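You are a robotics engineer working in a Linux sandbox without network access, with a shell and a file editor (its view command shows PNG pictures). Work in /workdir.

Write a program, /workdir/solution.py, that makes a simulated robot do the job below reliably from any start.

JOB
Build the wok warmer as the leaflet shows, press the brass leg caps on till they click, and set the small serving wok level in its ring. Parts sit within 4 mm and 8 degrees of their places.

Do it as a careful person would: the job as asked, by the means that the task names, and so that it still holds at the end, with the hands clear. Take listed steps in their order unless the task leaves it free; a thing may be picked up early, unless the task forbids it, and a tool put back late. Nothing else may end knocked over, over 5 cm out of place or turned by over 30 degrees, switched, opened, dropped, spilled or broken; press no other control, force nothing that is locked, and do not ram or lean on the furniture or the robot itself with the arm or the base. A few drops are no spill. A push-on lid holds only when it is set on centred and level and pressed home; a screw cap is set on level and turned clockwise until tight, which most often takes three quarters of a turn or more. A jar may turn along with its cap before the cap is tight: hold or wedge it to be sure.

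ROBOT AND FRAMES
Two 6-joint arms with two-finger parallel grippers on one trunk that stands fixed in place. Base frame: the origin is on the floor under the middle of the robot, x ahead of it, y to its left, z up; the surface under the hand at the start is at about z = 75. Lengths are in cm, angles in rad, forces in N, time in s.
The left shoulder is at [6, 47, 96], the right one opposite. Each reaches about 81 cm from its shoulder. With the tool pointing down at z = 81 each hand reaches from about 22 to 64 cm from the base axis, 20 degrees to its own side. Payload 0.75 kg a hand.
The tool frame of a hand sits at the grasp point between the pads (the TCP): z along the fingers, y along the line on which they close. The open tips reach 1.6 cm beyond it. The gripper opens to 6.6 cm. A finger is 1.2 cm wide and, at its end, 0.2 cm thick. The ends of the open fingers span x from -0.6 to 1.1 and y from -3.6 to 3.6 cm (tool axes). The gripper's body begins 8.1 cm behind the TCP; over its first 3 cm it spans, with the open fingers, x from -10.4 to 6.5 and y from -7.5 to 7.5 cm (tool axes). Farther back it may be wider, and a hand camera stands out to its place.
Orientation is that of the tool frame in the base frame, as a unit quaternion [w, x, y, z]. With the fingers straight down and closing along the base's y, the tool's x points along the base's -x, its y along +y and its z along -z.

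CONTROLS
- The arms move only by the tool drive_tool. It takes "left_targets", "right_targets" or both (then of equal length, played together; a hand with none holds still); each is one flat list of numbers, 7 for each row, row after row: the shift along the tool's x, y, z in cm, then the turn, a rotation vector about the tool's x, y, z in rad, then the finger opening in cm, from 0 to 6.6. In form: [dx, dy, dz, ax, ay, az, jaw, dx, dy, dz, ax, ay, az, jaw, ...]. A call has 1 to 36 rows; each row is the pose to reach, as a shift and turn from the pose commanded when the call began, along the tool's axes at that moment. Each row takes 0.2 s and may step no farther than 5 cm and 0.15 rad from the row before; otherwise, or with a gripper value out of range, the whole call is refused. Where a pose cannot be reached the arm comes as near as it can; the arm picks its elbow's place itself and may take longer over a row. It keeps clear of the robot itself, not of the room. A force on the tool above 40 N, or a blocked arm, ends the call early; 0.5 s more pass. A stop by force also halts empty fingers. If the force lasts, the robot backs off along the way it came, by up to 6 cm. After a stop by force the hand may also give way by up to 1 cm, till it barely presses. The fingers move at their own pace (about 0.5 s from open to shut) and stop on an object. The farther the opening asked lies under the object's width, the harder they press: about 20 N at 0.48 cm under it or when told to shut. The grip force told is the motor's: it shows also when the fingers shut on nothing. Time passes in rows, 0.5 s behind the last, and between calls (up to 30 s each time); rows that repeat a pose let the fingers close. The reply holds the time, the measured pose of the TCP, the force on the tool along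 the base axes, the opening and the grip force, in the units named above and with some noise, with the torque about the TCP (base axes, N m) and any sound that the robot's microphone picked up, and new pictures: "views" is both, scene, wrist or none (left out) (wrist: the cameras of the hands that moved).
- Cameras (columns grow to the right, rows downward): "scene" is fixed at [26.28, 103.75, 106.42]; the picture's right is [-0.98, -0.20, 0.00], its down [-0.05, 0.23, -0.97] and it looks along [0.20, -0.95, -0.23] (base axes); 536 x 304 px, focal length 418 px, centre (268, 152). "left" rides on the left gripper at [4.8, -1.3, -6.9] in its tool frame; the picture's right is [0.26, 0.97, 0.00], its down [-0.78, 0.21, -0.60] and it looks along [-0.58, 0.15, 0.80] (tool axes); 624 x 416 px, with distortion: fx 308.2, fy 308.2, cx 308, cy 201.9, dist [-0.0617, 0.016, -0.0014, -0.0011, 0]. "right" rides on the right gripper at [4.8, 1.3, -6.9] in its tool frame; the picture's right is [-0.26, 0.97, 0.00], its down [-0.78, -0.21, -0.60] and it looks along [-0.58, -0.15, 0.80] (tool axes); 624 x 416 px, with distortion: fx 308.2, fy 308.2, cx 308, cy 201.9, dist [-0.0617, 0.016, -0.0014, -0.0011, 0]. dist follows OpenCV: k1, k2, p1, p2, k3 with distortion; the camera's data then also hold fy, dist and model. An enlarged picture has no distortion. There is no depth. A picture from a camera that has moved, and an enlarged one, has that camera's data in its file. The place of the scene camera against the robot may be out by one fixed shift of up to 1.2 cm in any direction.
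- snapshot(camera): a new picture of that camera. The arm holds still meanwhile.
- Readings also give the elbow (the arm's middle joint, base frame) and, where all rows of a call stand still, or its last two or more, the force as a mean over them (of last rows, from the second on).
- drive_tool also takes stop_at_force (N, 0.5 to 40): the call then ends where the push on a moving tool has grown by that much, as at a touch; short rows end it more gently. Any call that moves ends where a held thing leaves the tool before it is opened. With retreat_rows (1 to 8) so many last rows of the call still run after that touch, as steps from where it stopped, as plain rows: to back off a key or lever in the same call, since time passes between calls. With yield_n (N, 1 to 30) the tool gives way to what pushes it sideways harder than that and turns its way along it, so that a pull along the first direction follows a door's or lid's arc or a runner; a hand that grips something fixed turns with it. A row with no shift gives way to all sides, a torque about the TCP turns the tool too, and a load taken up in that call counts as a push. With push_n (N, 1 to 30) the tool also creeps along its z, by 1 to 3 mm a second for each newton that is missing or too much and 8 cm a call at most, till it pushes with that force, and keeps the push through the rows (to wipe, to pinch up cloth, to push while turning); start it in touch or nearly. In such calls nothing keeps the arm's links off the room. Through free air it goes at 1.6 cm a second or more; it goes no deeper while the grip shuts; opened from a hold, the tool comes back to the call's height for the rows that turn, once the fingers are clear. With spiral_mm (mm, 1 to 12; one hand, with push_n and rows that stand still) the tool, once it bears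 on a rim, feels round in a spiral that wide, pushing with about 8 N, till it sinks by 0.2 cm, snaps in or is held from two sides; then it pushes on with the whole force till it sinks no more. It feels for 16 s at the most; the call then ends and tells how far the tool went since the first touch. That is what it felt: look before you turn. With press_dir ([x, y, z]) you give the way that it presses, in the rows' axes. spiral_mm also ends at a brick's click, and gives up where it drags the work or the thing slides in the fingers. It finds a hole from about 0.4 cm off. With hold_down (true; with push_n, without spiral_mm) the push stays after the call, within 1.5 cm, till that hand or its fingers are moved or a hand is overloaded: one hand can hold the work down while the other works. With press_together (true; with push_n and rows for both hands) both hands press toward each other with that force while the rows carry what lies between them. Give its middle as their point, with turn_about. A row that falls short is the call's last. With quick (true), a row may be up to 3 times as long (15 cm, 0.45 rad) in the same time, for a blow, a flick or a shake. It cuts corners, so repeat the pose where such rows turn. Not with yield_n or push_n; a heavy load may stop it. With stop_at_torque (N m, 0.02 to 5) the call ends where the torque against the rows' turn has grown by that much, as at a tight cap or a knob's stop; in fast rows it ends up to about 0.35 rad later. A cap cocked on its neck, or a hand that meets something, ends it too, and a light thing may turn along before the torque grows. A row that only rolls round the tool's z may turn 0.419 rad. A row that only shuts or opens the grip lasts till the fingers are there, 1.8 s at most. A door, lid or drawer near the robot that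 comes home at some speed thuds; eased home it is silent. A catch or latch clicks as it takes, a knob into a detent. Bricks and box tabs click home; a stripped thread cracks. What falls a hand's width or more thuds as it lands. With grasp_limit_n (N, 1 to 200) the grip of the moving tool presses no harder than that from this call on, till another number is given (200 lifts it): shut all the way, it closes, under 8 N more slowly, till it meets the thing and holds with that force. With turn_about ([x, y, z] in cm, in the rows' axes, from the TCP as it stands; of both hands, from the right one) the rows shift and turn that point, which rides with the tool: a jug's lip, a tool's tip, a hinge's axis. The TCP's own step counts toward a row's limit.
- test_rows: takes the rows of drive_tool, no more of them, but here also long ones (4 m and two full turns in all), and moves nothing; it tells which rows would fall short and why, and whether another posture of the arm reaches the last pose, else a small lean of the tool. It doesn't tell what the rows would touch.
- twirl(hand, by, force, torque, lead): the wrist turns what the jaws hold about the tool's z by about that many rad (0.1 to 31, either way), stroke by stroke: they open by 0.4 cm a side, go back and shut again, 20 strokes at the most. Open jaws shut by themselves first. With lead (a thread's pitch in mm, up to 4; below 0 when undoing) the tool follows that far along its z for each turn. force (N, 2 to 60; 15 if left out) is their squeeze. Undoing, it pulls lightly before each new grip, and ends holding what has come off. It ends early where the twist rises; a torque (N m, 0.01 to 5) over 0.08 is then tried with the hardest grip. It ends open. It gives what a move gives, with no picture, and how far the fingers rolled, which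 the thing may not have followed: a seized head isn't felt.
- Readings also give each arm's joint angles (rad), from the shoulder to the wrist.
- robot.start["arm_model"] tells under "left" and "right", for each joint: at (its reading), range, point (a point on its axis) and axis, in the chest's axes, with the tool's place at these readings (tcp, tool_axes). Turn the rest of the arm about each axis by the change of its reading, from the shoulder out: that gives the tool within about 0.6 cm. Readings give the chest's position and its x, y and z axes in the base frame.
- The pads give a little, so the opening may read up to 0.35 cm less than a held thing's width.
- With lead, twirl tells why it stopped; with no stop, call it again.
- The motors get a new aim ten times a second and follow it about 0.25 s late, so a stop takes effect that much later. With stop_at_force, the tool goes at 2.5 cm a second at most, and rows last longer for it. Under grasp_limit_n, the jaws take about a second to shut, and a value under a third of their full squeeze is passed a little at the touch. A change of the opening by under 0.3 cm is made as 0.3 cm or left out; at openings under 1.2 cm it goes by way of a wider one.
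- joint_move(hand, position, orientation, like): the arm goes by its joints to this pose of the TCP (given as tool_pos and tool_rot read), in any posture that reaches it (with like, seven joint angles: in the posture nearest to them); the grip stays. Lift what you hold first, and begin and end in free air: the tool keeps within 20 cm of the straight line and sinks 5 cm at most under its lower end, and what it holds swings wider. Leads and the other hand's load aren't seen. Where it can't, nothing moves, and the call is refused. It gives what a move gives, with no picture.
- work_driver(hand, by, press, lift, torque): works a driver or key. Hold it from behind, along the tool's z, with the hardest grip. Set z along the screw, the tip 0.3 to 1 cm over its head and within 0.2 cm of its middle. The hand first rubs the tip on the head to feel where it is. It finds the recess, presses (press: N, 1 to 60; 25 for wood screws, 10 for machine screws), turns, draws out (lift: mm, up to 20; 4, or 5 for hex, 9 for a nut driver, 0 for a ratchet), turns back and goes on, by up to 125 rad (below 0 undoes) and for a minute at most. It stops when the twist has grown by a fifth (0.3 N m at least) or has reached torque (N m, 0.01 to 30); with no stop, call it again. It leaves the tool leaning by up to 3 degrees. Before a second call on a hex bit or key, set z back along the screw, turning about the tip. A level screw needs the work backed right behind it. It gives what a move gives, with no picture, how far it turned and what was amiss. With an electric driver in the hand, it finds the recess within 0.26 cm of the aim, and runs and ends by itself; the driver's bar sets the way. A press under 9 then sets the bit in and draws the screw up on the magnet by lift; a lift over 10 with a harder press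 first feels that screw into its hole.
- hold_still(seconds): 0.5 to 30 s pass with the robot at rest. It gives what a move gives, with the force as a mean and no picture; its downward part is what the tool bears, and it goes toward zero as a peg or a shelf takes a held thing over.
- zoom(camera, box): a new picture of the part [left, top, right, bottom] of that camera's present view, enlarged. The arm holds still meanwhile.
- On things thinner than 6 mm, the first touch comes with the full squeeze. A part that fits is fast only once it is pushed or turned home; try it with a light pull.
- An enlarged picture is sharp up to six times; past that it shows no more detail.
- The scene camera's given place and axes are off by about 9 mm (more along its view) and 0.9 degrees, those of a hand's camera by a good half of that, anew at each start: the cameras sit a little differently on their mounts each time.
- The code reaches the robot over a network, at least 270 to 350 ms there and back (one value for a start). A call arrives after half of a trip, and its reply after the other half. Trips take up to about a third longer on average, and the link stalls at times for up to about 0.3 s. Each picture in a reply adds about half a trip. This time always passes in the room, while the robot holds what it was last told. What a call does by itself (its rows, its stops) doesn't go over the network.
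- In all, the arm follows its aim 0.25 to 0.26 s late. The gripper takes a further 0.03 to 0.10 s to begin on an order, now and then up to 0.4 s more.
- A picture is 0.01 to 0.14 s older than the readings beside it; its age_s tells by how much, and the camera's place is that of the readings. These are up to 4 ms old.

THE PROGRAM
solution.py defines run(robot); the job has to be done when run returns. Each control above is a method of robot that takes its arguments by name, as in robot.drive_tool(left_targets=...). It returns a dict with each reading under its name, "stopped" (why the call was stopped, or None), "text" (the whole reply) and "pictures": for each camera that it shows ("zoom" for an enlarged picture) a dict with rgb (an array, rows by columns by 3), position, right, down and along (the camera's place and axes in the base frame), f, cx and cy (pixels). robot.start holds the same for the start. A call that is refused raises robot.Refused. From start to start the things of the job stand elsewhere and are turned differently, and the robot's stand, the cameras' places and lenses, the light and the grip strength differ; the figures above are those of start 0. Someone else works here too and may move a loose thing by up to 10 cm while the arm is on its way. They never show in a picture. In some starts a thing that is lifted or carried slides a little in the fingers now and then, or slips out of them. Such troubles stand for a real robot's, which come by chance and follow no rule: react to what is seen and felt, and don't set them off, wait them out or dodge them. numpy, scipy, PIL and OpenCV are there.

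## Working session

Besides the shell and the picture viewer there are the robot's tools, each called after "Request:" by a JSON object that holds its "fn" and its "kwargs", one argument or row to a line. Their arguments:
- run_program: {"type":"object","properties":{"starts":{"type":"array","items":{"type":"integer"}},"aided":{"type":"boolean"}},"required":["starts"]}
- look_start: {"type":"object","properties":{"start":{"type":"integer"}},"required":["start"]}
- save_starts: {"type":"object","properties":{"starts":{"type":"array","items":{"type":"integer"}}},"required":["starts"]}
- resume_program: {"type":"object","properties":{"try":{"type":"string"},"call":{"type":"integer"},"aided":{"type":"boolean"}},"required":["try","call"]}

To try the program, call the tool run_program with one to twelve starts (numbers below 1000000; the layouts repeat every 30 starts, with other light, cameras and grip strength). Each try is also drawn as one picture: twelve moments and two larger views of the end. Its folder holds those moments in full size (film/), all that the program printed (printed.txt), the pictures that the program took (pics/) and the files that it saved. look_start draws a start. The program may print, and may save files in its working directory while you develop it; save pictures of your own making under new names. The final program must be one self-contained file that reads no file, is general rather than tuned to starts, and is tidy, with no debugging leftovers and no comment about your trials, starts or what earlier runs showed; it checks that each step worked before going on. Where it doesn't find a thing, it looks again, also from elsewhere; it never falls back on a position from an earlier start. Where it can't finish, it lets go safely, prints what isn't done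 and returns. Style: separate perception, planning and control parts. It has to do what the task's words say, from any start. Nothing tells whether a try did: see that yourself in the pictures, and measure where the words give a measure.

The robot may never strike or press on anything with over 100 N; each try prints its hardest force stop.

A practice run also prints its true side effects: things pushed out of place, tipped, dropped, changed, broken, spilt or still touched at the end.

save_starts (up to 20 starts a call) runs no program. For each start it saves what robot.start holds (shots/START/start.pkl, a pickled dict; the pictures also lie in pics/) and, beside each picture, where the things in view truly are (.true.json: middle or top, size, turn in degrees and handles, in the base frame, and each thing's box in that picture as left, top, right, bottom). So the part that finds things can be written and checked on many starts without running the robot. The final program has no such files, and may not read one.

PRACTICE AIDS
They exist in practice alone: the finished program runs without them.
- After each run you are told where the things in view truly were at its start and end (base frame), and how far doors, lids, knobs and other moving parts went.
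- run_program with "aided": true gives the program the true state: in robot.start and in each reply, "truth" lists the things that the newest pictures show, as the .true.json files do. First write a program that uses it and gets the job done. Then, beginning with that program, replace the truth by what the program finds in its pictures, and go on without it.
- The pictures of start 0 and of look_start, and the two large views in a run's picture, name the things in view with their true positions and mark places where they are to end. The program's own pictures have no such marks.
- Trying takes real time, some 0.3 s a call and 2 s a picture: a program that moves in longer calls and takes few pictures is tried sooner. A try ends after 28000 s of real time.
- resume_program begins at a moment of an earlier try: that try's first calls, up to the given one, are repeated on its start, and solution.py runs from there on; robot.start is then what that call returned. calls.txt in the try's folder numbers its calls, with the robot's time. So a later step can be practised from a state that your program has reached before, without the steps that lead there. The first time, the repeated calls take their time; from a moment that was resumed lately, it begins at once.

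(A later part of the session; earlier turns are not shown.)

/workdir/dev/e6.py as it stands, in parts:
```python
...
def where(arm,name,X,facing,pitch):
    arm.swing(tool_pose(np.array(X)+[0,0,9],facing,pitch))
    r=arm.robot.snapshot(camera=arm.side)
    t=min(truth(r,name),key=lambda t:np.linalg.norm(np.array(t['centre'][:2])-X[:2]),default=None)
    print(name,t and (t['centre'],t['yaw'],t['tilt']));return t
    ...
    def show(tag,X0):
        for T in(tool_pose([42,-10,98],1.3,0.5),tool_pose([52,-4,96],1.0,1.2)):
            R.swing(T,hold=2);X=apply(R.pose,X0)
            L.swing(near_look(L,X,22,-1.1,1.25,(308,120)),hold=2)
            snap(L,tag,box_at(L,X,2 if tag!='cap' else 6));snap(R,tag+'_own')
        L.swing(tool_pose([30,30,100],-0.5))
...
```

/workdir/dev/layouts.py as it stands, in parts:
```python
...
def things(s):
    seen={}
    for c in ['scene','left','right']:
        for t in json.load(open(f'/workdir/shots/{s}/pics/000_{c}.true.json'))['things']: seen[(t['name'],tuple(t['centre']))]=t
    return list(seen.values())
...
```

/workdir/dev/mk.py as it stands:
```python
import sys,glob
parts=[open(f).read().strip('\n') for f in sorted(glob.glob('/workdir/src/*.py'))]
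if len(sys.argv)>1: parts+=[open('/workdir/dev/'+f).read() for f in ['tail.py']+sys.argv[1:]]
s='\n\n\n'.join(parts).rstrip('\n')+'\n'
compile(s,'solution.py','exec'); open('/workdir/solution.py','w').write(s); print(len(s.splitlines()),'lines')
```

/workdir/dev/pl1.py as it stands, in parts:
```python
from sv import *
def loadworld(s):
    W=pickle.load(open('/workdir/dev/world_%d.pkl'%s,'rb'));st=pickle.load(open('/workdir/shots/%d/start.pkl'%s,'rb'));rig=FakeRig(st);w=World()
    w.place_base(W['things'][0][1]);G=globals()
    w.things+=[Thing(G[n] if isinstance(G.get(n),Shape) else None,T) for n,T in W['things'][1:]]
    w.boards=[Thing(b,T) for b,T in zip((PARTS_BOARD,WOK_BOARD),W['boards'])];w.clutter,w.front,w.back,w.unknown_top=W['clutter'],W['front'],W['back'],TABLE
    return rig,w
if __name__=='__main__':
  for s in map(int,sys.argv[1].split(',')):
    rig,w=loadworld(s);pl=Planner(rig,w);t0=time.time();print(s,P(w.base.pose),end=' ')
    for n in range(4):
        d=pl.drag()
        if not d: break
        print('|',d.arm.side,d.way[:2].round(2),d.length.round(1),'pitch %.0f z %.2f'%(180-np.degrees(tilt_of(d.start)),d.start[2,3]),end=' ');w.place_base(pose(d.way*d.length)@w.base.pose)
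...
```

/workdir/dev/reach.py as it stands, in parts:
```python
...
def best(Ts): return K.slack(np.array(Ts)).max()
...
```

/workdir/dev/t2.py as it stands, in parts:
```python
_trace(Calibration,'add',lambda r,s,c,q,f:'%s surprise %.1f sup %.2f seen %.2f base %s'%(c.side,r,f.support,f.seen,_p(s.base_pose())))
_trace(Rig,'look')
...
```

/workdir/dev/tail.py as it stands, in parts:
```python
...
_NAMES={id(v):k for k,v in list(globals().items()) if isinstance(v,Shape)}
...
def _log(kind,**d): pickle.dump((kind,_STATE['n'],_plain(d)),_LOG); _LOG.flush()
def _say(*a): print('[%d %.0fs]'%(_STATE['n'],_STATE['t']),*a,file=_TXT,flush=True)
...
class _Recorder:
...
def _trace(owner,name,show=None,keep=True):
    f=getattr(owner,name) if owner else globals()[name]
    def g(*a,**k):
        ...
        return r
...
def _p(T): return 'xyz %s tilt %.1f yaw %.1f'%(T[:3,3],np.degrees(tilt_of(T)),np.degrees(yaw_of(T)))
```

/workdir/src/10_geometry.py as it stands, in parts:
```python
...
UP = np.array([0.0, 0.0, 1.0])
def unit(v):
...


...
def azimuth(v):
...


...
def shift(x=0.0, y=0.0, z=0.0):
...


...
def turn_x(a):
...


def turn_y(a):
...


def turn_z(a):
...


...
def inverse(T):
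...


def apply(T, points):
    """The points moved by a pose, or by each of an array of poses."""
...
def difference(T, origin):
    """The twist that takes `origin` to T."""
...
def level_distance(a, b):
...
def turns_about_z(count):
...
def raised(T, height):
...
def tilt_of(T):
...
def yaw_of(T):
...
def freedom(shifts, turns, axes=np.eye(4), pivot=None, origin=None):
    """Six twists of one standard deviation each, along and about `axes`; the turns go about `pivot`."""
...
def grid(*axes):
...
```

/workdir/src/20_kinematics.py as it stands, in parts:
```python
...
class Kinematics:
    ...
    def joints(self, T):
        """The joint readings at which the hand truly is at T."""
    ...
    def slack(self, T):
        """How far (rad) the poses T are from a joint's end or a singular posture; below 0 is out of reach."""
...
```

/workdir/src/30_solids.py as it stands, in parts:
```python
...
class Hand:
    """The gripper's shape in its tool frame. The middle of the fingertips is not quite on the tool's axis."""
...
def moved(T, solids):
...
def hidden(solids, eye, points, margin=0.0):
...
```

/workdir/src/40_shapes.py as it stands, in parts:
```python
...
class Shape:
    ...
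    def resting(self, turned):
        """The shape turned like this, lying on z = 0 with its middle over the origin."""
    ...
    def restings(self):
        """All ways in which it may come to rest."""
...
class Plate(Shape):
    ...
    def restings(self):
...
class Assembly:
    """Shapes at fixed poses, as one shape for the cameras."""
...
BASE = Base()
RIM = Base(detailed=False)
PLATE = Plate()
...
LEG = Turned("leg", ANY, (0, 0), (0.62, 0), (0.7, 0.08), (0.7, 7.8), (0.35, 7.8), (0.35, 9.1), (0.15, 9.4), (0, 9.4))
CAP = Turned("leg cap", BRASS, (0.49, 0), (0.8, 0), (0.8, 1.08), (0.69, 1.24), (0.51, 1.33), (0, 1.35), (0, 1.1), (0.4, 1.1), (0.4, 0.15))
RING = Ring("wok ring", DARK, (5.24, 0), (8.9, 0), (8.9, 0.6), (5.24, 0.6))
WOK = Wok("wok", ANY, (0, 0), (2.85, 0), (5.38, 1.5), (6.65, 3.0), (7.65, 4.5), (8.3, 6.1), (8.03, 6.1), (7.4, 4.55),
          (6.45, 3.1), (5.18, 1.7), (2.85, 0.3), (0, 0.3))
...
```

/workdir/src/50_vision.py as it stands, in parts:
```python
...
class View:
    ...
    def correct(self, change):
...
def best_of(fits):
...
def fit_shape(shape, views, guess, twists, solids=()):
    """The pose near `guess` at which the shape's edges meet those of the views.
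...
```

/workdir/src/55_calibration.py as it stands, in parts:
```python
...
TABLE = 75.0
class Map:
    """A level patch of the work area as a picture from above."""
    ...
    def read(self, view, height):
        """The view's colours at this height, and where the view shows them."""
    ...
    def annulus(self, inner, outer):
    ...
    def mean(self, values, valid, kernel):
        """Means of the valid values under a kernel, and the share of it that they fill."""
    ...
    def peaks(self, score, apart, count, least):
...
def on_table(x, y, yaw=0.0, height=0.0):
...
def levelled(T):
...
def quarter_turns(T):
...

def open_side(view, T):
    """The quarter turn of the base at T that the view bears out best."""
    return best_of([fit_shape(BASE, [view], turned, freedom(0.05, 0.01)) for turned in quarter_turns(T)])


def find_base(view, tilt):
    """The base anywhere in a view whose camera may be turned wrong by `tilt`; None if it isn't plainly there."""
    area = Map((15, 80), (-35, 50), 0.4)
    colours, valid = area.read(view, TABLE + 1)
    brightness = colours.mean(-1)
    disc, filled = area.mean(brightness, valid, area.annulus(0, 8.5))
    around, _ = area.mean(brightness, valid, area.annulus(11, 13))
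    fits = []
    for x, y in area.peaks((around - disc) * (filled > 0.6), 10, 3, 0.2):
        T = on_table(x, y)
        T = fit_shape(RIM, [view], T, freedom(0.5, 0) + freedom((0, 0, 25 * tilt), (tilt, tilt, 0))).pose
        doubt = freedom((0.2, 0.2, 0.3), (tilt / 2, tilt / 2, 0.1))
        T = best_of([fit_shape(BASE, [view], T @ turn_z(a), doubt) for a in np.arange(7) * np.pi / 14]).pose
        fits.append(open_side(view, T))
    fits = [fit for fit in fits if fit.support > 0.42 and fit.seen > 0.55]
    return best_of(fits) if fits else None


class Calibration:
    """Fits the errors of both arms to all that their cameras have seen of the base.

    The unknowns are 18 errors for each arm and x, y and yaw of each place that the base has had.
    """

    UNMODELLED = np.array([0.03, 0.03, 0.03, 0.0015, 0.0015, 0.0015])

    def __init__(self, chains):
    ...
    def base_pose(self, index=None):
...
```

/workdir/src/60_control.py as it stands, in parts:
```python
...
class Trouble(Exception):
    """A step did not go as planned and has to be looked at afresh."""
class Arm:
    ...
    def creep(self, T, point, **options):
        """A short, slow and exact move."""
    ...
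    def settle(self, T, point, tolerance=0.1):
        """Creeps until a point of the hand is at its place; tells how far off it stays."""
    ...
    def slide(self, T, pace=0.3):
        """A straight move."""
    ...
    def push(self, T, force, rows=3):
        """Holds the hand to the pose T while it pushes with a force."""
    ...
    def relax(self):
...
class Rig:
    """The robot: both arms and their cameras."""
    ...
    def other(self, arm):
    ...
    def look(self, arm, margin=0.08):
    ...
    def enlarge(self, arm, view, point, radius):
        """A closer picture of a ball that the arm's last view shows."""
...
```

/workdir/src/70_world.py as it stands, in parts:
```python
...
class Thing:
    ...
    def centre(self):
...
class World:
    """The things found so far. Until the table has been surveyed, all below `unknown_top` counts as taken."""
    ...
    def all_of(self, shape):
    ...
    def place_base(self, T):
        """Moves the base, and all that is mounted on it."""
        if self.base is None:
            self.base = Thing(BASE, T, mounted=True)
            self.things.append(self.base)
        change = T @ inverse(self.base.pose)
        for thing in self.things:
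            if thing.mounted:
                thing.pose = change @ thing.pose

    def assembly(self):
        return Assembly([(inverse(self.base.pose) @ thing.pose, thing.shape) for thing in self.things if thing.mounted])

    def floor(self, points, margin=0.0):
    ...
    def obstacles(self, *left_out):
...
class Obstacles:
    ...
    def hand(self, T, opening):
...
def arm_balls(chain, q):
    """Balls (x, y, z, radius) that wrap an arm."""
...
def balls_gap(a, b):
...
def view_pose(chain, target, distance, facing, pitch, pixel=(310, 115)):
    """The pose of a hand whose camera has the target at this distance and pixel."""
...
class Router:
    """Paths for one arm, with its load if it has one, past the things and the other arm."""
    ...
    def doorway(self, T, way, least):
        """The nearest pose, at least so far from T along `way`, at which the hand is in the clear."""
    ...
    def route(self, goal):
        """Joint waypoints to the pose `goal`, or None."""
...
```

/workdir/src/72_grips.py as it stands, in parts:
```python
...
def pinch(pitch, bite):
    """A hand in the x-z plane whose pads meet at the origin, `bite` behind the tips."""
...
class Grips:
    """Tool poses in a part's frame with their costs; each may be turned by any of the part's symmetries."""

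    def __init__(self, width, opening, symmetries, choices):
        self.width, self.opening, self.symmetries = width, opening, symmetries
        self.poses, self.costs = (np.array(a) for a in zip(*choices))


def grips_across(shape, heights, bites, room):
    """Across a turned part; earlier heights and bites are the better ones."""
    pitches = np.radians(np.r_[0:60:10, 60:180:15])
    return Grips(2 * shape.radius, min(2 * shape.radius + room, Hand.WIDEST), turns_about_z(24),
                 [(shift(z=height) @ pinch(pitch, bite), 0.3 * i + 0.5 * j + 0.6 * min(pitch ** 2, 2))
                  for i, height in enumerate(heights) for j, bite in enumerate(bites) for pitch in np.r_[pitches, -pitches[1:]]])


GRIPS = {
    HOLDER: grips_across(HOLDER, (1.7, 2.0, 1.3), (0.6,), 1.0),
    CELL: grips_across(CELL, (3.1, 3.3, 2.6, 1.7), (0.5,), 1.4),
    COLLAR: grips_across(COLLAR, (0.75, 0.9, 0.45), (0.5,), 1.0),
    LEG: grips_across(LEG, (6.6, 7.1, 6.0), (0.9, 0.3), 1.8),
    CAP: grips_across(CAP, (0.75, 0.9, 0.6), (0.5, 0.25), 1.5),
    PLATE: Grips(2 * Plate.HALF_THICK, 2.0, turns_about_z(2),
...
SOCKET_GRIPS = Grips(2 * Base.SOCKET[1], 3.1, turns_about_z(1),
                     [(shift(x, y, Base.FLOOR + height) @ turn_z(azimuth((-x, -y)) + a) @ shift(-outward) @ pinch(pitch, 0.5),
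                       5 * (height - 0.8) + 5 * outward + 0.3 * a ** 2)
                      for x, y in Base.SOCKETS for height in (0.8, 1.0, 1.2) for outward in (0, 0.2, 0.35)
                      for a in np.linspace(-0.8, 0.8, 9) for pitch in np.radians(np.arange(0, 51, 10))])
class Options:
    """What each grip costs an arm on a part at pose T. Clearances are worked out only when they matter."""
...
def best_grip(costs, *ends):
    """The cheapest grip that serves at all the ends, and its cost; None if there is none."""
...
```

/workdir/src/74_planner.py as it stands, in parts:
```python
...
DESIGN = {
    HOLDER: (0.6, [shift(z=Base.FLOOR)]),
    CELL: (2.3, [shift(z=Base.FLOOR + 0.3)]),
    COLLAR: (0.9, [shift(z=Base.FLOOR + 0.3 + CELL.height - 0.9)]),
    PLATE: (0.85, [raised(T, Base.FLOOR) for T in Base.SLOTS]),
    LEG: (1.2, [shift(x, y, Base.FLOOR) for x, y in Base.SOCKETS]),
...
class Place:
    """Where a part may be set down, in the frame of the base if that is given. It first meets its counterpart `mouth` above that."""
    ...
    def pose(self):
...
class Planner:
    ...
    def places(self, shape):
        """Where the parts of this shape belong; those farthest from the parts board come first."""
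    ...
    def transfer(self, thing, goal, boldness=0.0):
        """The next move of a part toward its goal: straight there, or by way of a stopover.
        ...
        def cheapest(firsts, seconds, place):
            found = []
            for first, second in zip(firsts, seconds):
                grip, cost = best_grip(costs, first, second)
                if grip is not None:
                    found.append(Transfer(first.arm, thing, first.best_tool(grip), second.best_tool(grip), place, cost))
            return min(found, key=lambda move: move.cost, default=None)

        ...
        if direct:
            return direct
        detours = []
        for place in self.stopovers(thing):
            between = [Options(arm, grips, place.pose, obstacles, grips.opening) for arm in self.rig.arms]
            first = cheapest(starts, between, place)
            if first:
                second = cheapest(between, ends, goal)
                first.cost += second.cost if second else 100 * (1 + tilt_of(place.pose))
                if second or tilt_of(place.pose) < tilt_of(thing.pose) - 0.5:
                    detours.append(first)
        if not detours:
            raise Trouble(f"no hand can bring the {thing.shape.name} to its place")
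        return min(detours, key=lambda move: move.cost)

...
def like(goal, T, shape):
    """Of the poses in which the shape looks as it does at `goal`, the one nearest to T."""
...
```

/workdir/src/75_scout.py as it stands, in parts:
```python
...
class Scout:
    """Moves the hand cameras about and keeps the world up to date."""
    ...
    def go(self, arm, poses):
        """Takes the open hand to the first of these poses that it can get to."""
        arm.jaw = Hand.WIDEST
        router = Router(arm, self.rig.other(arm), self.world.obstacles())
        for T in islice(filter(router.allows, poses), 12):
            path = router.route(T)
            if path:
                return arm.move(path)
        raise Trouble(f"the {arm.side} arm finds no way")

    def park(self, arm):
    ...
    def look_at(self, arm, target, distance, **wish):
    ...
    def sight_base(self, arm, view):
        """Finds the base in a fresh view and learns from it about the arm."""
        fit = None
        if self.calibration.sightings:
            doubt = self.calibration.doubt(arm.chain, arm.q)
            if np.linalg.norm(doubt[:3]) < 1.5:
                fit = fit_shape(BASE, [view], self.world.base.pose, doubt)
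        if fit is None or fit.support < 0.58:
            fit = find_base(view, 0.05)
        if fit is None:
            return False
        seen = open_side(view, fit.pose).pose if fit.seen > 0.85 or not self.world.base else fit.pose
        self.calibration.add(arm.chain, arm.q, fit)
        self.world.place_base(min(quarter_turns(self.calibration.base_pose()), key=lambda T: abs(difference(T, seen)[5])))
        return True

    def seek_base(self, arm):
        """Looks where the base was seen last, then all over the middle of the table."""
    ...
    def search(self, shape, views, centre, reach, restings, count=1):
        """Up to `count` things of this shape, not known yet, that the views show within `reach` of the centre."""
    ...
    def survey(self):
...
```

```bash
cd /workdir && cat > dev/ed.py <<'E'
def sub(p,*pairs):
    p='/workdir/'+p;s=open(p).read()
    for a,b in zip(pairs[::2],pairs[1::2]):
        assert s.count(a)==1,(p,s.count(a),a)
        s=s.replace(a,b)
    open(p,'w').write(s)
def between(p,a,b,new):
    p='/workdir/'+p;s=open(p).read();i=s.index(a);j=len(s) if b is None else s.index(b,i)
    open(p,'w').write(s[:i]+new+s[j:])
E
cd dev && python - <<'E'
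from ed import *
between('src/75_scout.py',"        fit = None\n","        seen = open_side",'''        fits = []
        if self.calibration.sightings:
            doubt = self.calibration.doubt(arm.chain, arm.q)
            if np.linalg.norm(doubt[:3]) < 1.5:
                fits.append(fit_shape(self.world.assembly(), [view], self.world.base.pose, doubt))
        if not fits or fits[0].support < 0.6:
            fits += find_base(view, self.world.assembly())
        fits = [fit for fit in fits if fit.support > 0.42 and fit.seen > 0.55]
        if not fits:
            return False
        fit = best_of(fits)
''')
sub('src/75_scout.py',"open_side(view, fit.pose).pose","open_side(view, self.world.assembly(), fit.pose).pose")
between('src/55_calibration.py',"def open_side","class Calibration",'''def open_side(view, assembly, T):
    """The quarter turn of the base at T that the view bears out best."""
    return best_of([fit_shape(assembly, [view], turned, freedom(0.05, 0.01)) for turned in quarter_turns(T)])


def find_base(view, assembly, tilt=0.05):
    """Fits of the base to the dark discs anywhere in a view whose camera may be turned wrong by `tilt`."""
    area = Map((15, 80), (-35, 50), 0.4)
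    colours, valid = area.read(view, TABLE + 1)
    brightness = colours.mean(-1)
    disc, filled = area.mean(brightness, valid, area.annulus(0, 8.5))
    around, _ = area.mean(brightness, valid, area.annulus(11, 13))
    fits = []
    for x, y in area.peaks((around - disc) * (filled > 0.6), 10, 3, 0.2):
        T = on_table(x, y)
        T = fit_shape(RIM, [view], T, freedom(0.5, 0) + freedom((0, 0, 25 * tilt), (tilt, tilt, 0))).pose
        doubt = freedom((0.2, 0.2, 0.3), (tilt / 2, tilt / 2, 0.1))
        T = best_of([fit_shape(assembly, [view], T @ turn_z(a), doubt) for a in np.arange(7) * np.pi / 14]).pose
        fits.append(open_side(view, assembly, T))
    return fits


''')
sub('src/70_world.py','''        return Assembly([(inverse(self.base.pose)''','''        if self.base is None:
            return BASE
        return Assembly([(inverse(self.base.pose)''')
E
cd .. && cat > src/76_inspector.py <<'E'
# ----------------------------------------------------------------------------
# Looking closely: at a part before it is taken, and at its place while it goes in
# ----------------------------------------------------------------------------

class Lost(Trouble):
    """A thing is not where it was believed to be."""

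    def __init__(self, thing):
        super().__init__(f"the {thing.shape.name} is not where it was")
        self.thing = thing


class Inspector:
    """Measures single things from close by."""

    ORIENTATIONS = [turn_z(2 * np.pi * k / count) @ turn_x(tilt) for tilt, count in
                    ((0, 1), (0.5, 6), (1.05, 9), (np.pi / 2, 12), (2.1, 9), (2.6, 6), (np.pi, 1)) for k in range(count)]

    def __init__(self, rig, world, scout):
        self.rig, self.world, self.scout = rig, world, scout

    def nearest_arm(self, point):
        return min(self.rig.arms, key=lambda arm: level_distance(point, arm.chain.shoulder))

    def close_view(self, arm, thing, view):
        return self.rig.enlarge(arm, view, thing.centre, 2 * thing.shape.size + 0.5) if thing.shape.size < 2 else view

    def inspect(self, arm, thing):
        """Sharpens the pose of a thing from where the hand waits to take it."""
        view = self.close_view(arm, thing, self.rig.look(arm))
        tilt = 0.08 if 0.1 < tilt_of(thing.pose) < 3.0 else 0.012
        twists = freedom((0.3, 0.3, 0.2), (tilt, tilt, 0.05), pivot=thing.centre, origin=thing.pose[:3, 3])
        fit = fit_shape(thing.shape, [view], thing.pose, twists, self.world.solids(thing))
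        if fit.support < 0.42:
            raise Lost(thing)
        thing.pose = fit.pose
        return fit

    def study(self, thing):
        """Finds out exactly how a thing lies; tells whether it is there at all."""
        shape, arm, solids = thing.shape, self.nearest_arm(thing.centre), self.world.solids(thing)
        stances = self.scout.stances(arm, thing.centre, 16 + 1.5 * shape.size)
        self.scout.go(arm, (T for T in stances if not hidden(solids, (T @ arm.chain.mount)[:3, 3], thing.cloud[::7]).mean() > 0.1))
        view = self.close_view(arm, thing, self.rig.look(arm))
        guesses = [pose(thing.centre) @ R @ pose(-shape.middle) for R in self.ORIENTATIONS] if shape is CAP else [thing.pose]
        tilt = 0.15 / shape.size ** 0.5
        fit = best_of([fit_shape(shape, [view], T, freedom(0.25, tilt, pivot=thing.centre, origin=T[:3, 3]), solids)
                       for T in guesses])
        thing.pose, thing.studied = fit.pose, True
        return fit.support > (0.6 if shape is CAP else 0.42)

    def find(self, shape, near):
        """Looks for a thing in ever wider circles round a point, and adds it to the world."""
        views = {arm: [] for arm in self.rig.arms}
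        for reach, offsets in ((14, [(-7, -6), (-7, 6), (6, -6), (6, 6)]), (32, grid((-16, 0, 16), (-20, 0, 20))),
                               (70, grid((-12, 10), (-56, -38, 38, 56)))):
            spots = np.clip(near[:2] + np.array(offsets), (self.world.front + 4, -52), (self.world.back - 6, 46))
            for spot in np.unique(spots, axis=0):
                arm = self.nearest_arm(spot)
                self.scout.park(self.rig.other(arm))
                views[arm].append(self.scout.look_at(arm, (*spot, TABLE + 1), 28))
            for thing in self.scout.search(shape, sum(views.values(), []), near[:2], reach, shape.restings(), count=3):
                self.world.things.append(thing)
                self.scout.park(self.rig.other(self.nearest_arm(thing.centre)))
                if self.study(thing):
                    return thing
                self.world.things.remove(thing)
        raise Trouble(f"a {shape.name} is nowhere to be seen")

    def watch(self, arm, thing, goal, end):
        """Sets the arm's camera to see the thing go to its goal, while the other hand works at tool pose `end`."""
        worker, shape = self.rig.other(arm), thing.shape
        points = apply(goal, shape.cloud[::len(shape.cloud) // 30 + 1])
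        target = points.mean(0)
        radial = azimuth(target - arm.chain.shoulder)
        poses = np.array([view_pose(arm.chain, target, distance + shape.size / 2, radial + facing, pitch) for distance, facing, pitch
                          in grid((22, 27, 33), np.linspace(-1.5, 1.5, 11), (0, 0.25, 0.5, 0.75))])
        busy = np.vstack([arm_balls(worker.chain, q) for q in worker.chain.joints(np.array(
            [worker.pose, end, raised(end, 3), end @ shift(z=-Options.BACK)]))])
        solids = moved(end, Hand.solids(worker.opening)) + self.world.solids(thing)
        own_ray = unit((end @ worker.chain.mount)[:3, 3] - target)
        choices = []
        for T in poses[arm.chain.slack(poses) > 0.1]:
            q, eye = arm.chain.joints(T), (T @ arm.chain.mount)[:3, 3]
            if balls_gap(arm_balls(arm.chain, q), busy) > 3.0:
                ray = unit(eye - target)
                choices.append((3 * hidden(solids, eye, points).mean() + (ray @ own_ray) ** 2 + ray[2] ** 2
                                + np.linalg.norm(eye - target) / 25 + 0.15 * np.abs(q - arm.q).max(), T))
        self.scout.go(arm, [T for _, T in sorted(choices, key=lambda choice: choice[0])])

    def gauge(self, arm, thing, twists):
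        """Measures the base as this arm finds it, and a thing near it, with both cameras."""
        world, watcher = self.world, self.rig.other(arm)
        assembly, in_the_way = world.assembly(), [solid for t in world.things if not t.mounted for solid in t.solids]
        far_view = self.rig.look(watcher)
        far = fit_shape(assembly, [far_view], levelled(world.base.pose), freedom(0.3, (0.01, 0.01, 0.02)), in_the_way)
        if far.support < 0.4:
            raise Lost(world.base)
        far_view = self.close_view(watcher, thing, far_view)
        near_view = self.rig.look(arm)
        near = fit_shape(assembly, [near_view], levelled(far.pose), freedom(0.2, 0.008), in_the_way)
        world.place_base(near.pose)
        far_view.correct(near.pose @ inverse(far.pose))
        fit = fit_shape(thing.shape, [far_view, near_view], thing.pose, twists, world.solids(thing))
        thing.pose = fit.pose
        return fit
E
cat > src/80_worker.py <<'E'
# ----------------------------------------------------------------------------
# Control: taking parts, setting them in, pressing caps and drawing the base
# ----------------------------------------------------------------------------

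@dataclass
class Hold:
    arm: Arm
    thing: Thing
    in_hand: np.ndarray  # the thing's pose in the tool's frame
    origin: Place

    @property
    def point(self):
        return self.in_hand[:3, 3]

    @property
    def cloud(self):
        return apply(self.in_hand, self.thing.shape.cloud)

    def follow(self):
        self.thing.pose = self.arm.pose @ self.in_hand


def is_at(thing, place, sideways, upward, turned):
    miss = difference(thing.pose, like(place.pose, thing.pose, thing.shape))
    return np.linalg.norm(miss[:2]) < sideways and abs(miss[2]) < upward and np.linalg.norm(miss[3:]) < turned


class Worker:
    """Carries out the planner's moves, checking each of them."""

    TIPS = np.array([Hand.TIP_X, 0.0, Hand.TIP_Z - 0.5])

    def __init__(self, rig, world, scout, inspector):
        self.rig, self.world, self.scout, self.inspector = rig, world, scout, inspector
        self.hold = None

    def router(self, arm):
        if self.hold and self.hold.arm is arm:
            return Router(arm, self.rig.other(arm), self.world.obstacles(self.hold.thing), self.hold.cloud)
        return Router(arm, self.rig.other(arm), self.world.obstacles())

    def enter(self, arm, T, way, least):
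        """Takes the hand to a pose in the clear, at least so far from T along `way`."""
        for last_try in (False, True):
            router = self.router(arm)
            spare = min(balls_gap(arm_balls(arm.chain, arm.chain.joints(pose(d * way) @ T)), router.other) for d in (0, least))
            path = router.route(router.doorway(T, way, least)) if spare > 3 or last_try else None
            if path:
                return arm.move(path)
            if last_try:
                raise Trouble(f"the {arm.side} arm finds no way")
            self.scout.park(self.rig.other(arm))

    def leave(self, arm, way, least):
        arm.slide(self.router(arm).doorway(arm.pose, way, least))

    def face(self, arm, T, opening):
        """Brings the open hand to just behind the pose T."""
        arm.jaw = opening
        self.enter(arm, T, -T[:3, 2], Options.BACK)
        arm.slide(T @ shift(z=-Options.BACK))

    def clasp(self, arm, T, width):
        """Goes on to the pose T and shuts the hand on something this wide."""
        arm.slide(T @ shift(z=-2.4))
        arm.settle(T @ shift(z=-1.7), self.TIPS)
        arm.creep(T @ shift(z=-0.8), self.TIPS)
        arm.creep(T, self.TIPS, free=False)
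        if np.linalg.norm(apply(arm.pose, self.TIPS) - apply(T, self.TIPS)) > 0.4:
            self.leave(arm, -T[:3, 2], Options.BACK)
            raise Trouble("a finger has met something")
        opening = arm.jaw
        arm.grip(0)
        if not max(width - 0.45, 0.08) < arm.opening < width + 0.3:
            self.let_go(arm, opening)
            raise Trouble("the fingers have shut on the wrong thing")

    def let_go(self, arm, opening):
        arm.relax()
        arm.grip(opening)
        self.hold = None
        self.leave(arm, -arm.pose[:3, 2], Options.BACK)

    def draw(self, drag):
        """Slides the base over the table by one of its sockets."""
        arm, base = drag.arm, self.world.base
        grip = inverse(base.pose) @ drag.start
        self.scout.park(self.rig.other(arm))
        self.face(arm, drag.start, SOCKET_GRIPS.opening)
        fit = fit_shape(BASE, [self.rig.look(arm)], base.pose, freedom(0.3, 0.01))
        if fit.support < 0.38:
            raise Lost(base)
        self.clasp(arm, fit.pose @ grip, SOCKET_GRIPS.width)
        origin, force, gone = arm.pose, 9.0, 0.0
        while gone < drag.length - 0.8 and force < 30 and arm.opening > 1.5:
            spin = turn_z(yaw_of(arm.pose) - yaw_of(origin))
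            ahead = pose(origin[:3, 3] + (gone + 0.5) * drag.way, (spin @ origin)[:3, :3])
            if arm.push(ahead, force * drag.way):
                break
            step = (arm.pose[:3, 3] - origin[:3, 3]) @ drag.way - gone
            gone, force = gone + step, force + (2 if step < 0.7 else -1.5 if step > 1.5 else 0)
        self.world.place_base(pose((arm.pose - origin)[:3, 3] * (1, 1, 0)) @ base.pose)
        self.let_go(arm, SOCKET_GRIPS.opening)

    def take(self, move):
        arm, thing, grips = move.arm, move.thing, GRIPS[move.thing.shape]
        self.face(arm, move.start, grips.opening)
        believed = thing.pose
        self.inspector.inspect(arm, thing)
        start = like(thing.pose, believed, thing.shape) @ inverse(believed) @ move.start
        self.clasp(arm, start, grips.width)
        self.hold = Hold(arm, thing, inverse(start) @ thing.pose, Place(thing.pose, 1.2 if thing.shape in (LEG, PLATE) else 0.0))
        arm.slide(raised(arm.pose, 1.6), pace=0.15)
        self.leave(arm, UP, 1.5)

    def measure(self, place, looseness):
        """Finds out how the part sits in the hand, and where the base is."""
        hold = self.hold
        hold.follow()
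        if hold.arm.opening < max(GRIPS[hold.thing.shape].width - 0.45, 0.08):
            raise Lost(hold.thing)
        if place.base:
            twists = freedom((0.25, 0.15, 0.25), (0.03, 0.08, 0.03), hold.arm.pose,
                             pivot=apply(hold.arm.pose, self.TIPS), origin=hold.thing.pose[:3, 3])
            self.inspector.gauge(hold.arm, hold.thing, looseness * twists)
            hold.in_hand = inverse(hold.arm.pose) @ hold.thing.pose

    def tool_at(self, place):
        """The tool pose that has the held part at its place."""
        hold = self.hold
        T = like(place.pose, hold.thing.pose, hold.thing.shape) @ inverse(hold.in_hand)
        if hold.arm.chain.slack(T) < -0.03 or self.world.obstacles(hold.thing).hand(T, hold.arm.opening) < -0.1:
            raise Trouble(f"the {hold.thing.shape.name} sits badly in the hand")
        return T

    def seat(self, place):
        """Lowers the part into its place; tells whether the hand got down."""
        arm, point, end = self.hold.arm, self.hold.point, self.tool_at(place)
        arm.settle(raised(end, place.mouth + 0.35), point, tolerance=0.08)
        arm.creep(raised(end, -0.1), point, free=False)
        for force in (3, 7):
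            if (apply(arm.pose, point) - apply(end, point))[2] > 0.1:
                arm.push(end, -force * UP)
        return (apply(arm.pose, point) - apply(end, point))[2] < 0.3

    def press(self):
        """Presses the held cap down until it clicks; tells whether it did."""
        arm, clicks, T = self.hold.arm, self.rig.clicks, self.hold.arm.pose
        for force in range(10, 35, 4):
            if arm.push(T, -force * UP) or self.rig.clicks > clicks:
                break
        arm.relax()
        return self.rig.clicks > clicks

    def deliver(self, place, end):
        """Sets the held part down at its place, for which the hand is planned to be at `end`."""
        hold = self.hold
        arm, thing = hold.arm, hold.thing
        self.enter(arm, end, UP, place.mouth + 2.5)
        hold.follow()
        if place.base:
            self.inspector.watch(self.rig.other(arm), thing, like(place.pose, thing.pose, thing.shape), end)
        self.measure(place, 1.0)
        for _ in range(3):
            end = self.tool_at(place)
            arm.slide(pose((0, 0, max(arm.pose[2, 3] - end[2, 3], place.mouth + 1.5))) @ end)
            arm.slide(raised(end, place.mouth + 1.0))
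            self.measure(place, 0.4)
            self.seat(place)
            if thing.shape is CAP and place.base:
                self.press()
            self.measure(place, 0.4)
            if not place.base or is_at(thing, place, 0.25, 0.3, 0.1):
                grips = GRIPS[thing.shape]
                return self.let_go(arm, min(grips.width + Planner.RELEASE, grips.opening))
            arm.relax()
            arm.slide(raised(arm.pose, place.mouth + 1.5), pace=0.15)
            self.measure(place, 0.6)
        raise Trouble(f"the {thing.shape.name} does not go in")

    def put_back(self):
        hold = self.hold
        hold.arm.relax()
        self.leave(hold.arm, UP, 3.0)
        self.deliver(hold.origin, like(hold.origin.pose, hold.origin.pose, hold.thing.shape) @ inverse(hold.in_hand))
E
cat > src/90_job.py <<'E'
# ----------------------------------------------------------------------------
# The job
# ----------------------------------------------------------------------------

class Job:
    TRIES = 10

    def __init__(self, robot):
        self.rig, self.world = Rig(robot), World()
        self.scout = Scout(self.rig, self.world)
        self.inspector = Inspector(self.rig, self.world, self.scout)
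        self.planner = Planner(self.rig, self.world)
        self.worker = Worker(self.rig, self.world, self.scout, self.inspector)

    def calibrate(self, arm, count):
        self.scout.park(self.rig.other(arm))
        self.scout.calibrate(arm, count)

    def get_ready(self):
        left, right = self.rig.arms
        self.calibrate(left, 8)
        self.calibrate(right, 7)
        self.calibrate(left, 0)
        self.scout.park(left)
        self.scout.survey()
        self.bring_base_near()
        self.calibrate(left, 0)
        self.calibrate(right, 4)

    def bring_base_near(self):
        for _ in range(6):
            drag = self.planner.drag()
            if drag is None:
                return
            try:
                self.worker.draw(drag)
            except Trouble:
                pass
            self.scout.seek_base(drag.arm)

    def next_move(self, shape, place, boldness):
        loose = [thing for thing in self.world.all_of(shape) if not thing.mounted]
        for thing in loose:
            if not thing.studied and (shape is CAP or tilt_of(thing.pose) > 0.1):
                self.scout.park(self.rig.other(self.inspector.nearest_arm(thing.centre)))
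                if not self.inspector.study(thing):
                    raise Lost(thing)
        if not loose:
            loose = [self.inspector.find(shape, self.world.boards[shape in (RING, WOK)].centre)]
        moves = [move for move in (self.planner.transfer(thing, place, boldness) for thing in loose) if move]
        if not moves:
            raise Trouble(f"no hand can bring a {shape.name} to its place")
        return min(moves, key=lambda move: move.cost)

    def mount(self, shape, place):
        for attempt in range(self.TRIES):
            try:
                move = self.next_move(shape, place, 0.5 * attempt)
                self.worker.take(move)
                self.worker.deliver(move.place, move.end)
                if move.place is place:
                    self.inspector.gauge(move.arm, move.thing, freedom(0.15, 0.03))
                    if is_at(move.thing, place, 0.3, 0.3, 0.1):
                        move.thing.pose, move.thing.mounted = like(place.pose, move.thing.pose, shape), True
                        return
            except Trouble as trouble:
                self.recover(trouble)
        raise Trouble(f"the {shape.name} could not be put in its place")

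    def recover(self, trouble):
        if self.worker.hold:
            self.worker.put_back()
        if isinstance(trouble, Lost):
            if trouble.thing is self.world.base:
                self.calibrate(self.inspector.nearest_arm(self.world.base.centre), 0)
            else:
                self.world.things.remove(trouble.thing)
                self.inspector.find(trouble.thing.shape, trouble.thing.centre)

    def build(self):
        self.get_ready()
        for shape in DESIGN:
            for place in self.planner.places(shape):
                self.mount(shape, place)
        for arm in self.rig.arms:
            self.scout.park(arm)


def run(robot):
    Job(robot).build()
E
cd dev && python - <<'E'
from ed import *
sub('src/74_planner.py','''        if not detours:
            raise Trouble(f"no hand can bring the {thing.shape.name} to its place")
        return min(detours, key=lambda move: move.cost)''','''        return min(detours, key=lambda move: move.cost, default=None)''',
'''first.cost += second.cost if second else 100 * (1 + tilt_of(place.pose))''','''first.cost += 20 + (second.cost if second else 100 * (1 + tilt_of(place.pose)))''')
E
cat > pl2.py <<'E'
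from pl1 import *
TRUE={0:[(26.7,-1,180)],2:[(46.4,-33,180)],6:[(26.5,-22,180)],11:[(27.9,-38.8,180)],25:[(65.9,-10,90)],26:[(50.2,-37,180),(65.9,-16.5,90)],27:[(27.4,-35,90),(65.6,-30,90)],28:[(33.5,-45,90)]}
for s in map(int,sys.argv[1].split(',')):
    rig,w=loadworld(s);pl=Planner(rig,w);t0=time.time();print(s,end=' ')
    for t in w.all_of(CAP):
        c=t.centre.copy();c[2]=w.floor(c[None])[0];R=np.eye(4)
        for x,y,a in TRUE.get(s,[]):
            if level_distance(c,(x,y))<2: R=CAP.resting(turn_z(np.random.rand()*6.3)@turn_x(np.radians(a)))
        t.pose=pose(c)@R
    for n in range(4):
        d=pl.drag()
        if not d: break
        w.place_base(pose(d.way*d.length)@w.base.pose)
    for shape in DESIGN:
        print(shape.name.split()[-1],end=':')
        for place in pl.places(shape):
            for k in range(4):
                M=[m for m in (pl.transfer(t,place) for t in w.all_of(shape) if not t.mounted) if m]
                if not M: print('FAIL',end=' ');break
                m=min(M,key=lambda m:m.cost);m.thing.pose=m.place.pose
                print('%s%.0f/%.0f(%.0f)'%(m.arm.side[0].upper(),180-np.degrees(tilt_of(m.start)),180-np.degrees(tilt_of(m.end)),m.cost),end=' ' if m.place is place else '>')
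                if m.place is place: m.thing.mounted=True;break
    print('%.0fs'%(time.time()-t0),flush=True)
E
(timeout 500 python pl2.py 0,1,2,6,9,11 > a.txt 2>&1 & timeout 500 python pl2.py 18,21,25,26,27,28 > b.txt 2>&1; wait); cat a.txt b.txt
```

```text
0 holder:L10/10(2) cell:L34/30(3) collar:R33/30(4) plate:L50/50(7) R30/30(23)>L0/0(1) R30/30(2) leg:L50/50(4) R40/40(2) R30/30(2) R30/30(2) ring:L0/0(2) cap:L20/20(3) R30/30(4) L20/20(4) R45/45(33)>R40/50(6) wok:L27/28(2) 34s
1 holder:R10/10(2) cell:R12/10(2) collar:R2/0(3) plate:R30/30(3) R10/10(1) R0/0(1) leg:R30/30(2) R10/10(1) R20/20(1) R20/20(2) ring:L0/0(1) cap:R20/20(3) R10/10(3) R0/0(2) R0/0(2) wok:L27/28(2) 38s
2 holder:R20/20(3) cell:R11/10(2) collar:R18/30(3) plate:R30/30(2) R10/10(1) R10/10(1) leg:R40/40(2) R20/20(1) R20/20(1) R20/20(2) ring:L0/0(1) cap:L10/10(3) R20/20(3) R10/10(3) R45/45(33)>R50/40(6) wok:L27/28(2) 38s
6 holder:R11/10(2) cell:R10/10(2) collar:R10/20(3) plate:R10/10(22)>L0/0(1) R10/10(1) R10/10(1) leg:R30/30(2) R20/20(1) R20/20(1) R20/20(2) ring:L0/0(1) cap:R30/30(3) R20/20(3) R0/0(2) R45/45(33)>R40/50(6) wok:L27/28(2) 42s
9 holder:R10/10(2) cell:R10/10(2) collar:R9/10(3) plate:R0/0(22)>L10/10(1) R20/20(1) R10/10(1) leg:R30/30(2) R20/20(1) R20/20(1) R20/20(2) ring:L0/0(2) cap:R30/30(3) R20/20(3) R0/0(2) R0/0(2) wok:L28/28(2) 36s
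11 holder:R1/0(1) cell:R4/0(2) collar:R2/0(2) plate:R10/10(1) R10/10(1) R0/0(1) leg:R20/20(1) R20/20(1) R10/10(1) R20/20(2) ring:L0/0(1) cap:R20/20(3) R0/0(3) R30/30(5) R45/45(34)>R30/60(6) wok:L28/28(2) 29s
18 holder:L20/20(2) cell:R29/30(3) collar:L18/0(4) plate:R20/20(22)>L0/0(1) R40/40(3) R20/20(2) leg:R50/50(4) R40/40(2) R30/30(1) R30/30(2) ring:L0/0(1) cap:R50/50(6) R30/30(4) R20/20(3) R30/30(4) wok:L27/28(2) 14s
21 holder:R9/10(2) cell:R11/10(2) collar:R18/30(3) plate:R30/30(3) R10/10(1) R10/10(1) leg:R30/30(2) R20/20(1) R20/20(1) R20/20(2) ring:L0/0(1) cap:R30/30(4) R10/10(3) R10/10(3) R0/0(2) wok:L28/28(2) 37s
25 holder:R11/10(2) cell:R10/10(2) collar:R8/10(3) plate:R10/10(22)>L0/0(1) R10/10(1) R0/0(1) leg:R30/30(2) R20/20(1) R10/10(1) R20/20(2) ring:L0/0(1) cap:R30/30(4) R20/20(4) R0/0(3) FAIL wok:L28/28(2) 25s
26 holder:R10/10(2) cell:R10/10(2) collar:R8/10(2) plate:R30/30(4) R20/20(2) R10/10(1) leg:R30/30(2) R20/20(1) R20/20(1) R20/20(2) ring:L0/0(1) cap:R30/30(4) R10/10(3) R45/45(33)>R40/50(6) FAIL wok:L28/28(2) 26s
27 holder:R11/10(2) cell:R9/10(2) collar:R2/0(3) plate:R30/30(3) R20/20(1) R0/0(1) leg:R30/30(2) R10/10(1) R20/20(1) R20/20(1) ring:L0/0(1) cap:R30/30(3) R10/10(3) FAIL FAIL wok:L27/28(2) 22s
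28 holder:R1/0(1) cell:R1/0(2) collar:R3/0(2) plate:R10/10(1) R10/10(1) R10/10(1) leg:R20/20(1) R20/20(1) R20/20(1) R20/20(2) ring:L1/0(2) cap:R20/20(3) R0/0(2) R0/0(2) R0/0(31)>R40/50(5) wok:L28/28(2) 60s
```

```bash
cd /workdir/dev && python - <<'E'
from ed import *
between('src/72_grips.py','def grips_across','GRIPS = {','''def grips_across(shape, heights, bites, room, others=()):
    """Across a turned part; earlier heights and bites are the better ones."""
    pitches = np.radians(np.r_[0:60:10, 60:180:15])
    return Grips(2 * shape.radius, min(2 * shape.radius + room, Hand.WIDEST), turns_about_z(24),
                 [(shift(z=height) @ pinch(pitch, bite), 0.3 * i + 0.5 * j + 0.6 * min(pitch ** 2, 2))
                  for i, height in enumerate(heights) for j, bite in enumerate(bites) for pitch in np.r_[pitches, -pitches[1:]]]
                 + list(others))


def by_the_ends(shape):
    """Grips for a turned part that lies on its side."""
    return [(pose(shape.middle) @ turn_x(side * np.pi / 2) @ pinch(0, bite), 2 - bite) for side in (-1, 1) for bite in (0.45, 0.25)]


''')
sub('src/72_grips.py','(0.5, 0.25), 1.5),','(0.5, 0.25), 1.5, by_the_ends(CAP)),')
E
sed -i 's/    for shape in DESIGN:/    for shape in DESIGN:\n        if len(sys.argv)>2 and shape not in (CAP,WOK):\n            for t,pc in zip(w.all_of(shape),pl.places(shape)): t.pose,t.mounted=pc.pose,True\n            continue/' pl2.py
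(timeout 500 python pl2.py 25,25,25,26,26,26 c > a.txt 2>&1 & timeout 500 python pl2.py 27,27,27,28,28,28 c > b.txt 2>&1; wait); cat a.txt b.txt
```

```text
25 cap:R30/30(4) R20/20(4) R0/0(3) FAIL wok:L28/28(2) 17s
25 cap:R30/30(4) R20/20(4) R0/0(3) FAIL wok:L28/28(2) 18s
25 cap:R30/30(4) R20/20(4) R0/0(3) FAIL wok:L28/28(2) 18s
26 cap:R30/30(4) R10/10(3) R30/30(32)>R50/40(6) R45/45(33)>R40/50(5) wok:L28/28(2) 40s
26 cap:R30/30(4) R10/10(3) R30/0(31)>R40/50(6) R45/45(33)>R40/50(5) wok:L28/28(2) 42s
26 cap:R30/30(4) R10/10(3) R45/45(33)>R40/50(6) FAIL wok:L28/28(2) 19s
27 cap:R30/30(3) R10/10(3) R30/0(31)>R30/60(7) R15/0(33)>R40/50(5) wok:L27/28(2) 42s
27 cap:R30/30(3) R10/10(3) R30/60(6) R15/0(32)>R30/60(6) wok:L27/28(2) 24s
27 cap:R30/30(3) R10/10(3) R15/0(29)>R40/50(6) R30/0(29)>R40/50(5) wok:L27/28(2) 44s
28 cap:R20/20(3) R0/0(2) R0/0(2) R50/40(7) wok:L28/28(2) 24s
28 cap:R20/20(3) R0/0(2) R0/0(2) R15/0(30)>R30/60(6) wok:L28/28(2) 49s
28 cap:R20/20(3) R0/0(2) R0/0(2) R15/15(30)>R40/50(5) wok:L28/28(2) 51s
```

```bash
cd /workdir/dev && python - <<'E'
from ed import *
between('src/72_grips.py','def by_the_ends','GRIPS = {','''def any_way(shape):
    """Rough grips, only good for shifting a small part that lies on its side."""
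    return [(pose(shape.middle) @ turn_y(np.pi / 2) @ turn_z(a) @ pinch(pitch, bite), Grips.ROUGH + 2 - bite + abs(np.sin(2 * a)))
            for a in np.arange(16) * np.pi / 8 for pitch in (0, 0.3, 0.6, 0.8) for bite in (0.45, 0.25)]


''')
sub('src/72_grips.py','by_the_ends(CAP)','any_way(CAP)','''symmetries."""

''','''symmetries."""

    ROUGH = 5.0

''')
sub('src/74_planner.py','''            found = []
            for first, second in zip(firsts, seconds):
                grip, cost = best_grip(costs, first, second)
''','''            found, usable = [], (grips.costs < Grips.ROUGH) | (tilt_of(place.pose) > 1)
            for first, second in zip(firsts, seconds):
                grip, cost = best_grip(np.where(usable, costs, np.inf), first, second)
''')
E
(timeout 280 python pl2.py 25,25,25 c > a.txt 2>&1 & timeout 280 python pl2.py 26,26,26 c > b.txt 2>&1; wait); cat a.txt b.txt
cat > t3.py <<'E'
_trace(Calibration,'add',lambda r,s,c,q,f:'%s surprise %.1f sup %.2f seen %.2f base %s'%(c.side,r,f.support,f.seen,_p(s.base_pose())))
_trace(Rig,'look'); _trace(Rig,'enlarge')
def _world(w): return dict(things=[(_NAMES[id(t.shape)],t.pose,t.mounted) for t in w.things],boards=[b.pose for b in w.boards],clutter=w.clutter,front=w.front,back=w.back)
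def _d(a,b): d=difference(a,b); return np.r_[d[:3],np.degrees(d[3:])]
_CTX=dict(fits=None,place=None)
_fit_shape=fit_shape
def fit_shape(shape,views,guess,twists,solids=()):
    f=_fit_shape(shape,views,guess,twists,solids)
    if _CTX['fits'] is not None: _CTX['fits'].append((shape,views,guess,twists,f))
    return f
def _fits(owner,name):
    f0=getattr(owner,name)
    def g(s,*a,**k):
        _CTX['fits']=[]; th=[x for x in a if isinstance(x,Thing)][0]
        try: return f0(s,*a,**k)
        finally:
            F=_CTX['fits']; _CTX['fits']=None
            if name=='study': F=sorted(F,key=lambda x:-x[4].support-0.2*np.log(x[4].count))[:1]
            _log(name,world=_world(s.world),index=s.world.things.index(th),fits=[dict(views=v,guess=g_,twists=tw,pose=f.pose,support=f.support) for sh,v,g_,tw,f in F])
            extra='off place %s'%_d(th.pose,like(_CTX['place'].pose,th.pose,th.shape)) if name=='gauge' and _CTX['place'] else _p(th.pose)
            _say(' ',name,*['%.2f'%f.support for *_,f in F],'moved',F and _d(F[-1][4].pose,F[-1][2]),extra,*(['tie',_d(F[1][4].pose,F[0][4].pose)[:3]] if len(F)==3 else []))
    setattr(owner,name,g)
for _n in('inspect','study','gauge'): _fits(Inspector,_n)
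def _before(owner,name,show):
    f0=getattr(owner,name)
    def g(*a,**k): show(*a,**k); return f0(*a,**k)
    setattr(owner,name,g)
def _take(s,m): _log('take',world=_world(s.world),move=m); _say('TAKE',m.thing.shape.name,m.arm.side,_p(m.thing.pose),'pitch %.0f/%.0f cost %.1f'%(180-np.degrees(tilt_of(m.start)),180-np.degrees(tilt_of(m.end)),m.cost),'to',_p(m.place.pose))
_before(Worker,'take',_take)
_before(Worker,'deliver',lambda s,p,e:_CTX.update(place=p))
_before(Worker,'draw',lambda s,d:_say('DRAW',d.arm.side,d.way,d.length))
_before(Inspector,'find',lambda s,sh,n:_say('FIND',sh.name,n))
_before(Job,'recover',lambda s,t:_say('TROUBLE',t,'|',*['%s:%d'%(f.name,f.lineno) for f in traceback.extract_tb(t.__traceback__) if f.name!='g'][-4:]))
_trace(Worker,'clasp',lambda r,s,a,T,w:'width %.2f off %s'%(a.opening,_d(a.pose,T)),keep=False)
_trace(Worker,'seat',lambda r,s,p:'%s hand off %s force %s'%(r,apply(s.hold.arm.pose,s.hold.point)-p.pose[:3,3],s.hold.arm.force),keep=False)
_trace(Worker,'press',lambda r,s:r,keep=False)
_trace(Scout,'survey',lambda r,s:(_log('world',**_world(s.world)),len(s.world.things))[1],keep=False)
def run(robot):
    job=Job(_Recorder(robot)); note='done'
    try: job.build()
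    except Exception: note=traceback.format_exc()[-300:]; _say(traceback.format_exc())
    _log('end',world=_world(job.world))
    print(note,sum(t.mounted for t in job.world.things),'cpu %.0f'%time.process_time())
E
cd .. && python dev/mk.py t3.py
```

```text
25 cap:R30/30(4) R20/20(4) R0/0(3) FAIL wok:L28/28(2) 19s
25 cap:R30/30(4) R20/20(4) R0/0(3) FAIL wok:L28/28(2) 20s
25 cap:R30/30(4) R20/20(4) R0/0(3) FAIL wok:L28/28(2) 21s
26 cap:R30/30(4) R10/10(3) R45/45(33)>R40/50(6) R32/7(37)>R50/40(6) wok:L28/28(2) 53s
26 cap:R30/30(4) R10/10(3) R45/45(33)>R40/50(6) R34/4(35)>R40/50(5) wok:L28/28(2) 68s
26 cap:R30/30(4) R10/10(3) R45/45(33)>R40/50(6) R34/34(38)>R40/50(6) wok:L28/28(2) 50s
2316 lines
```

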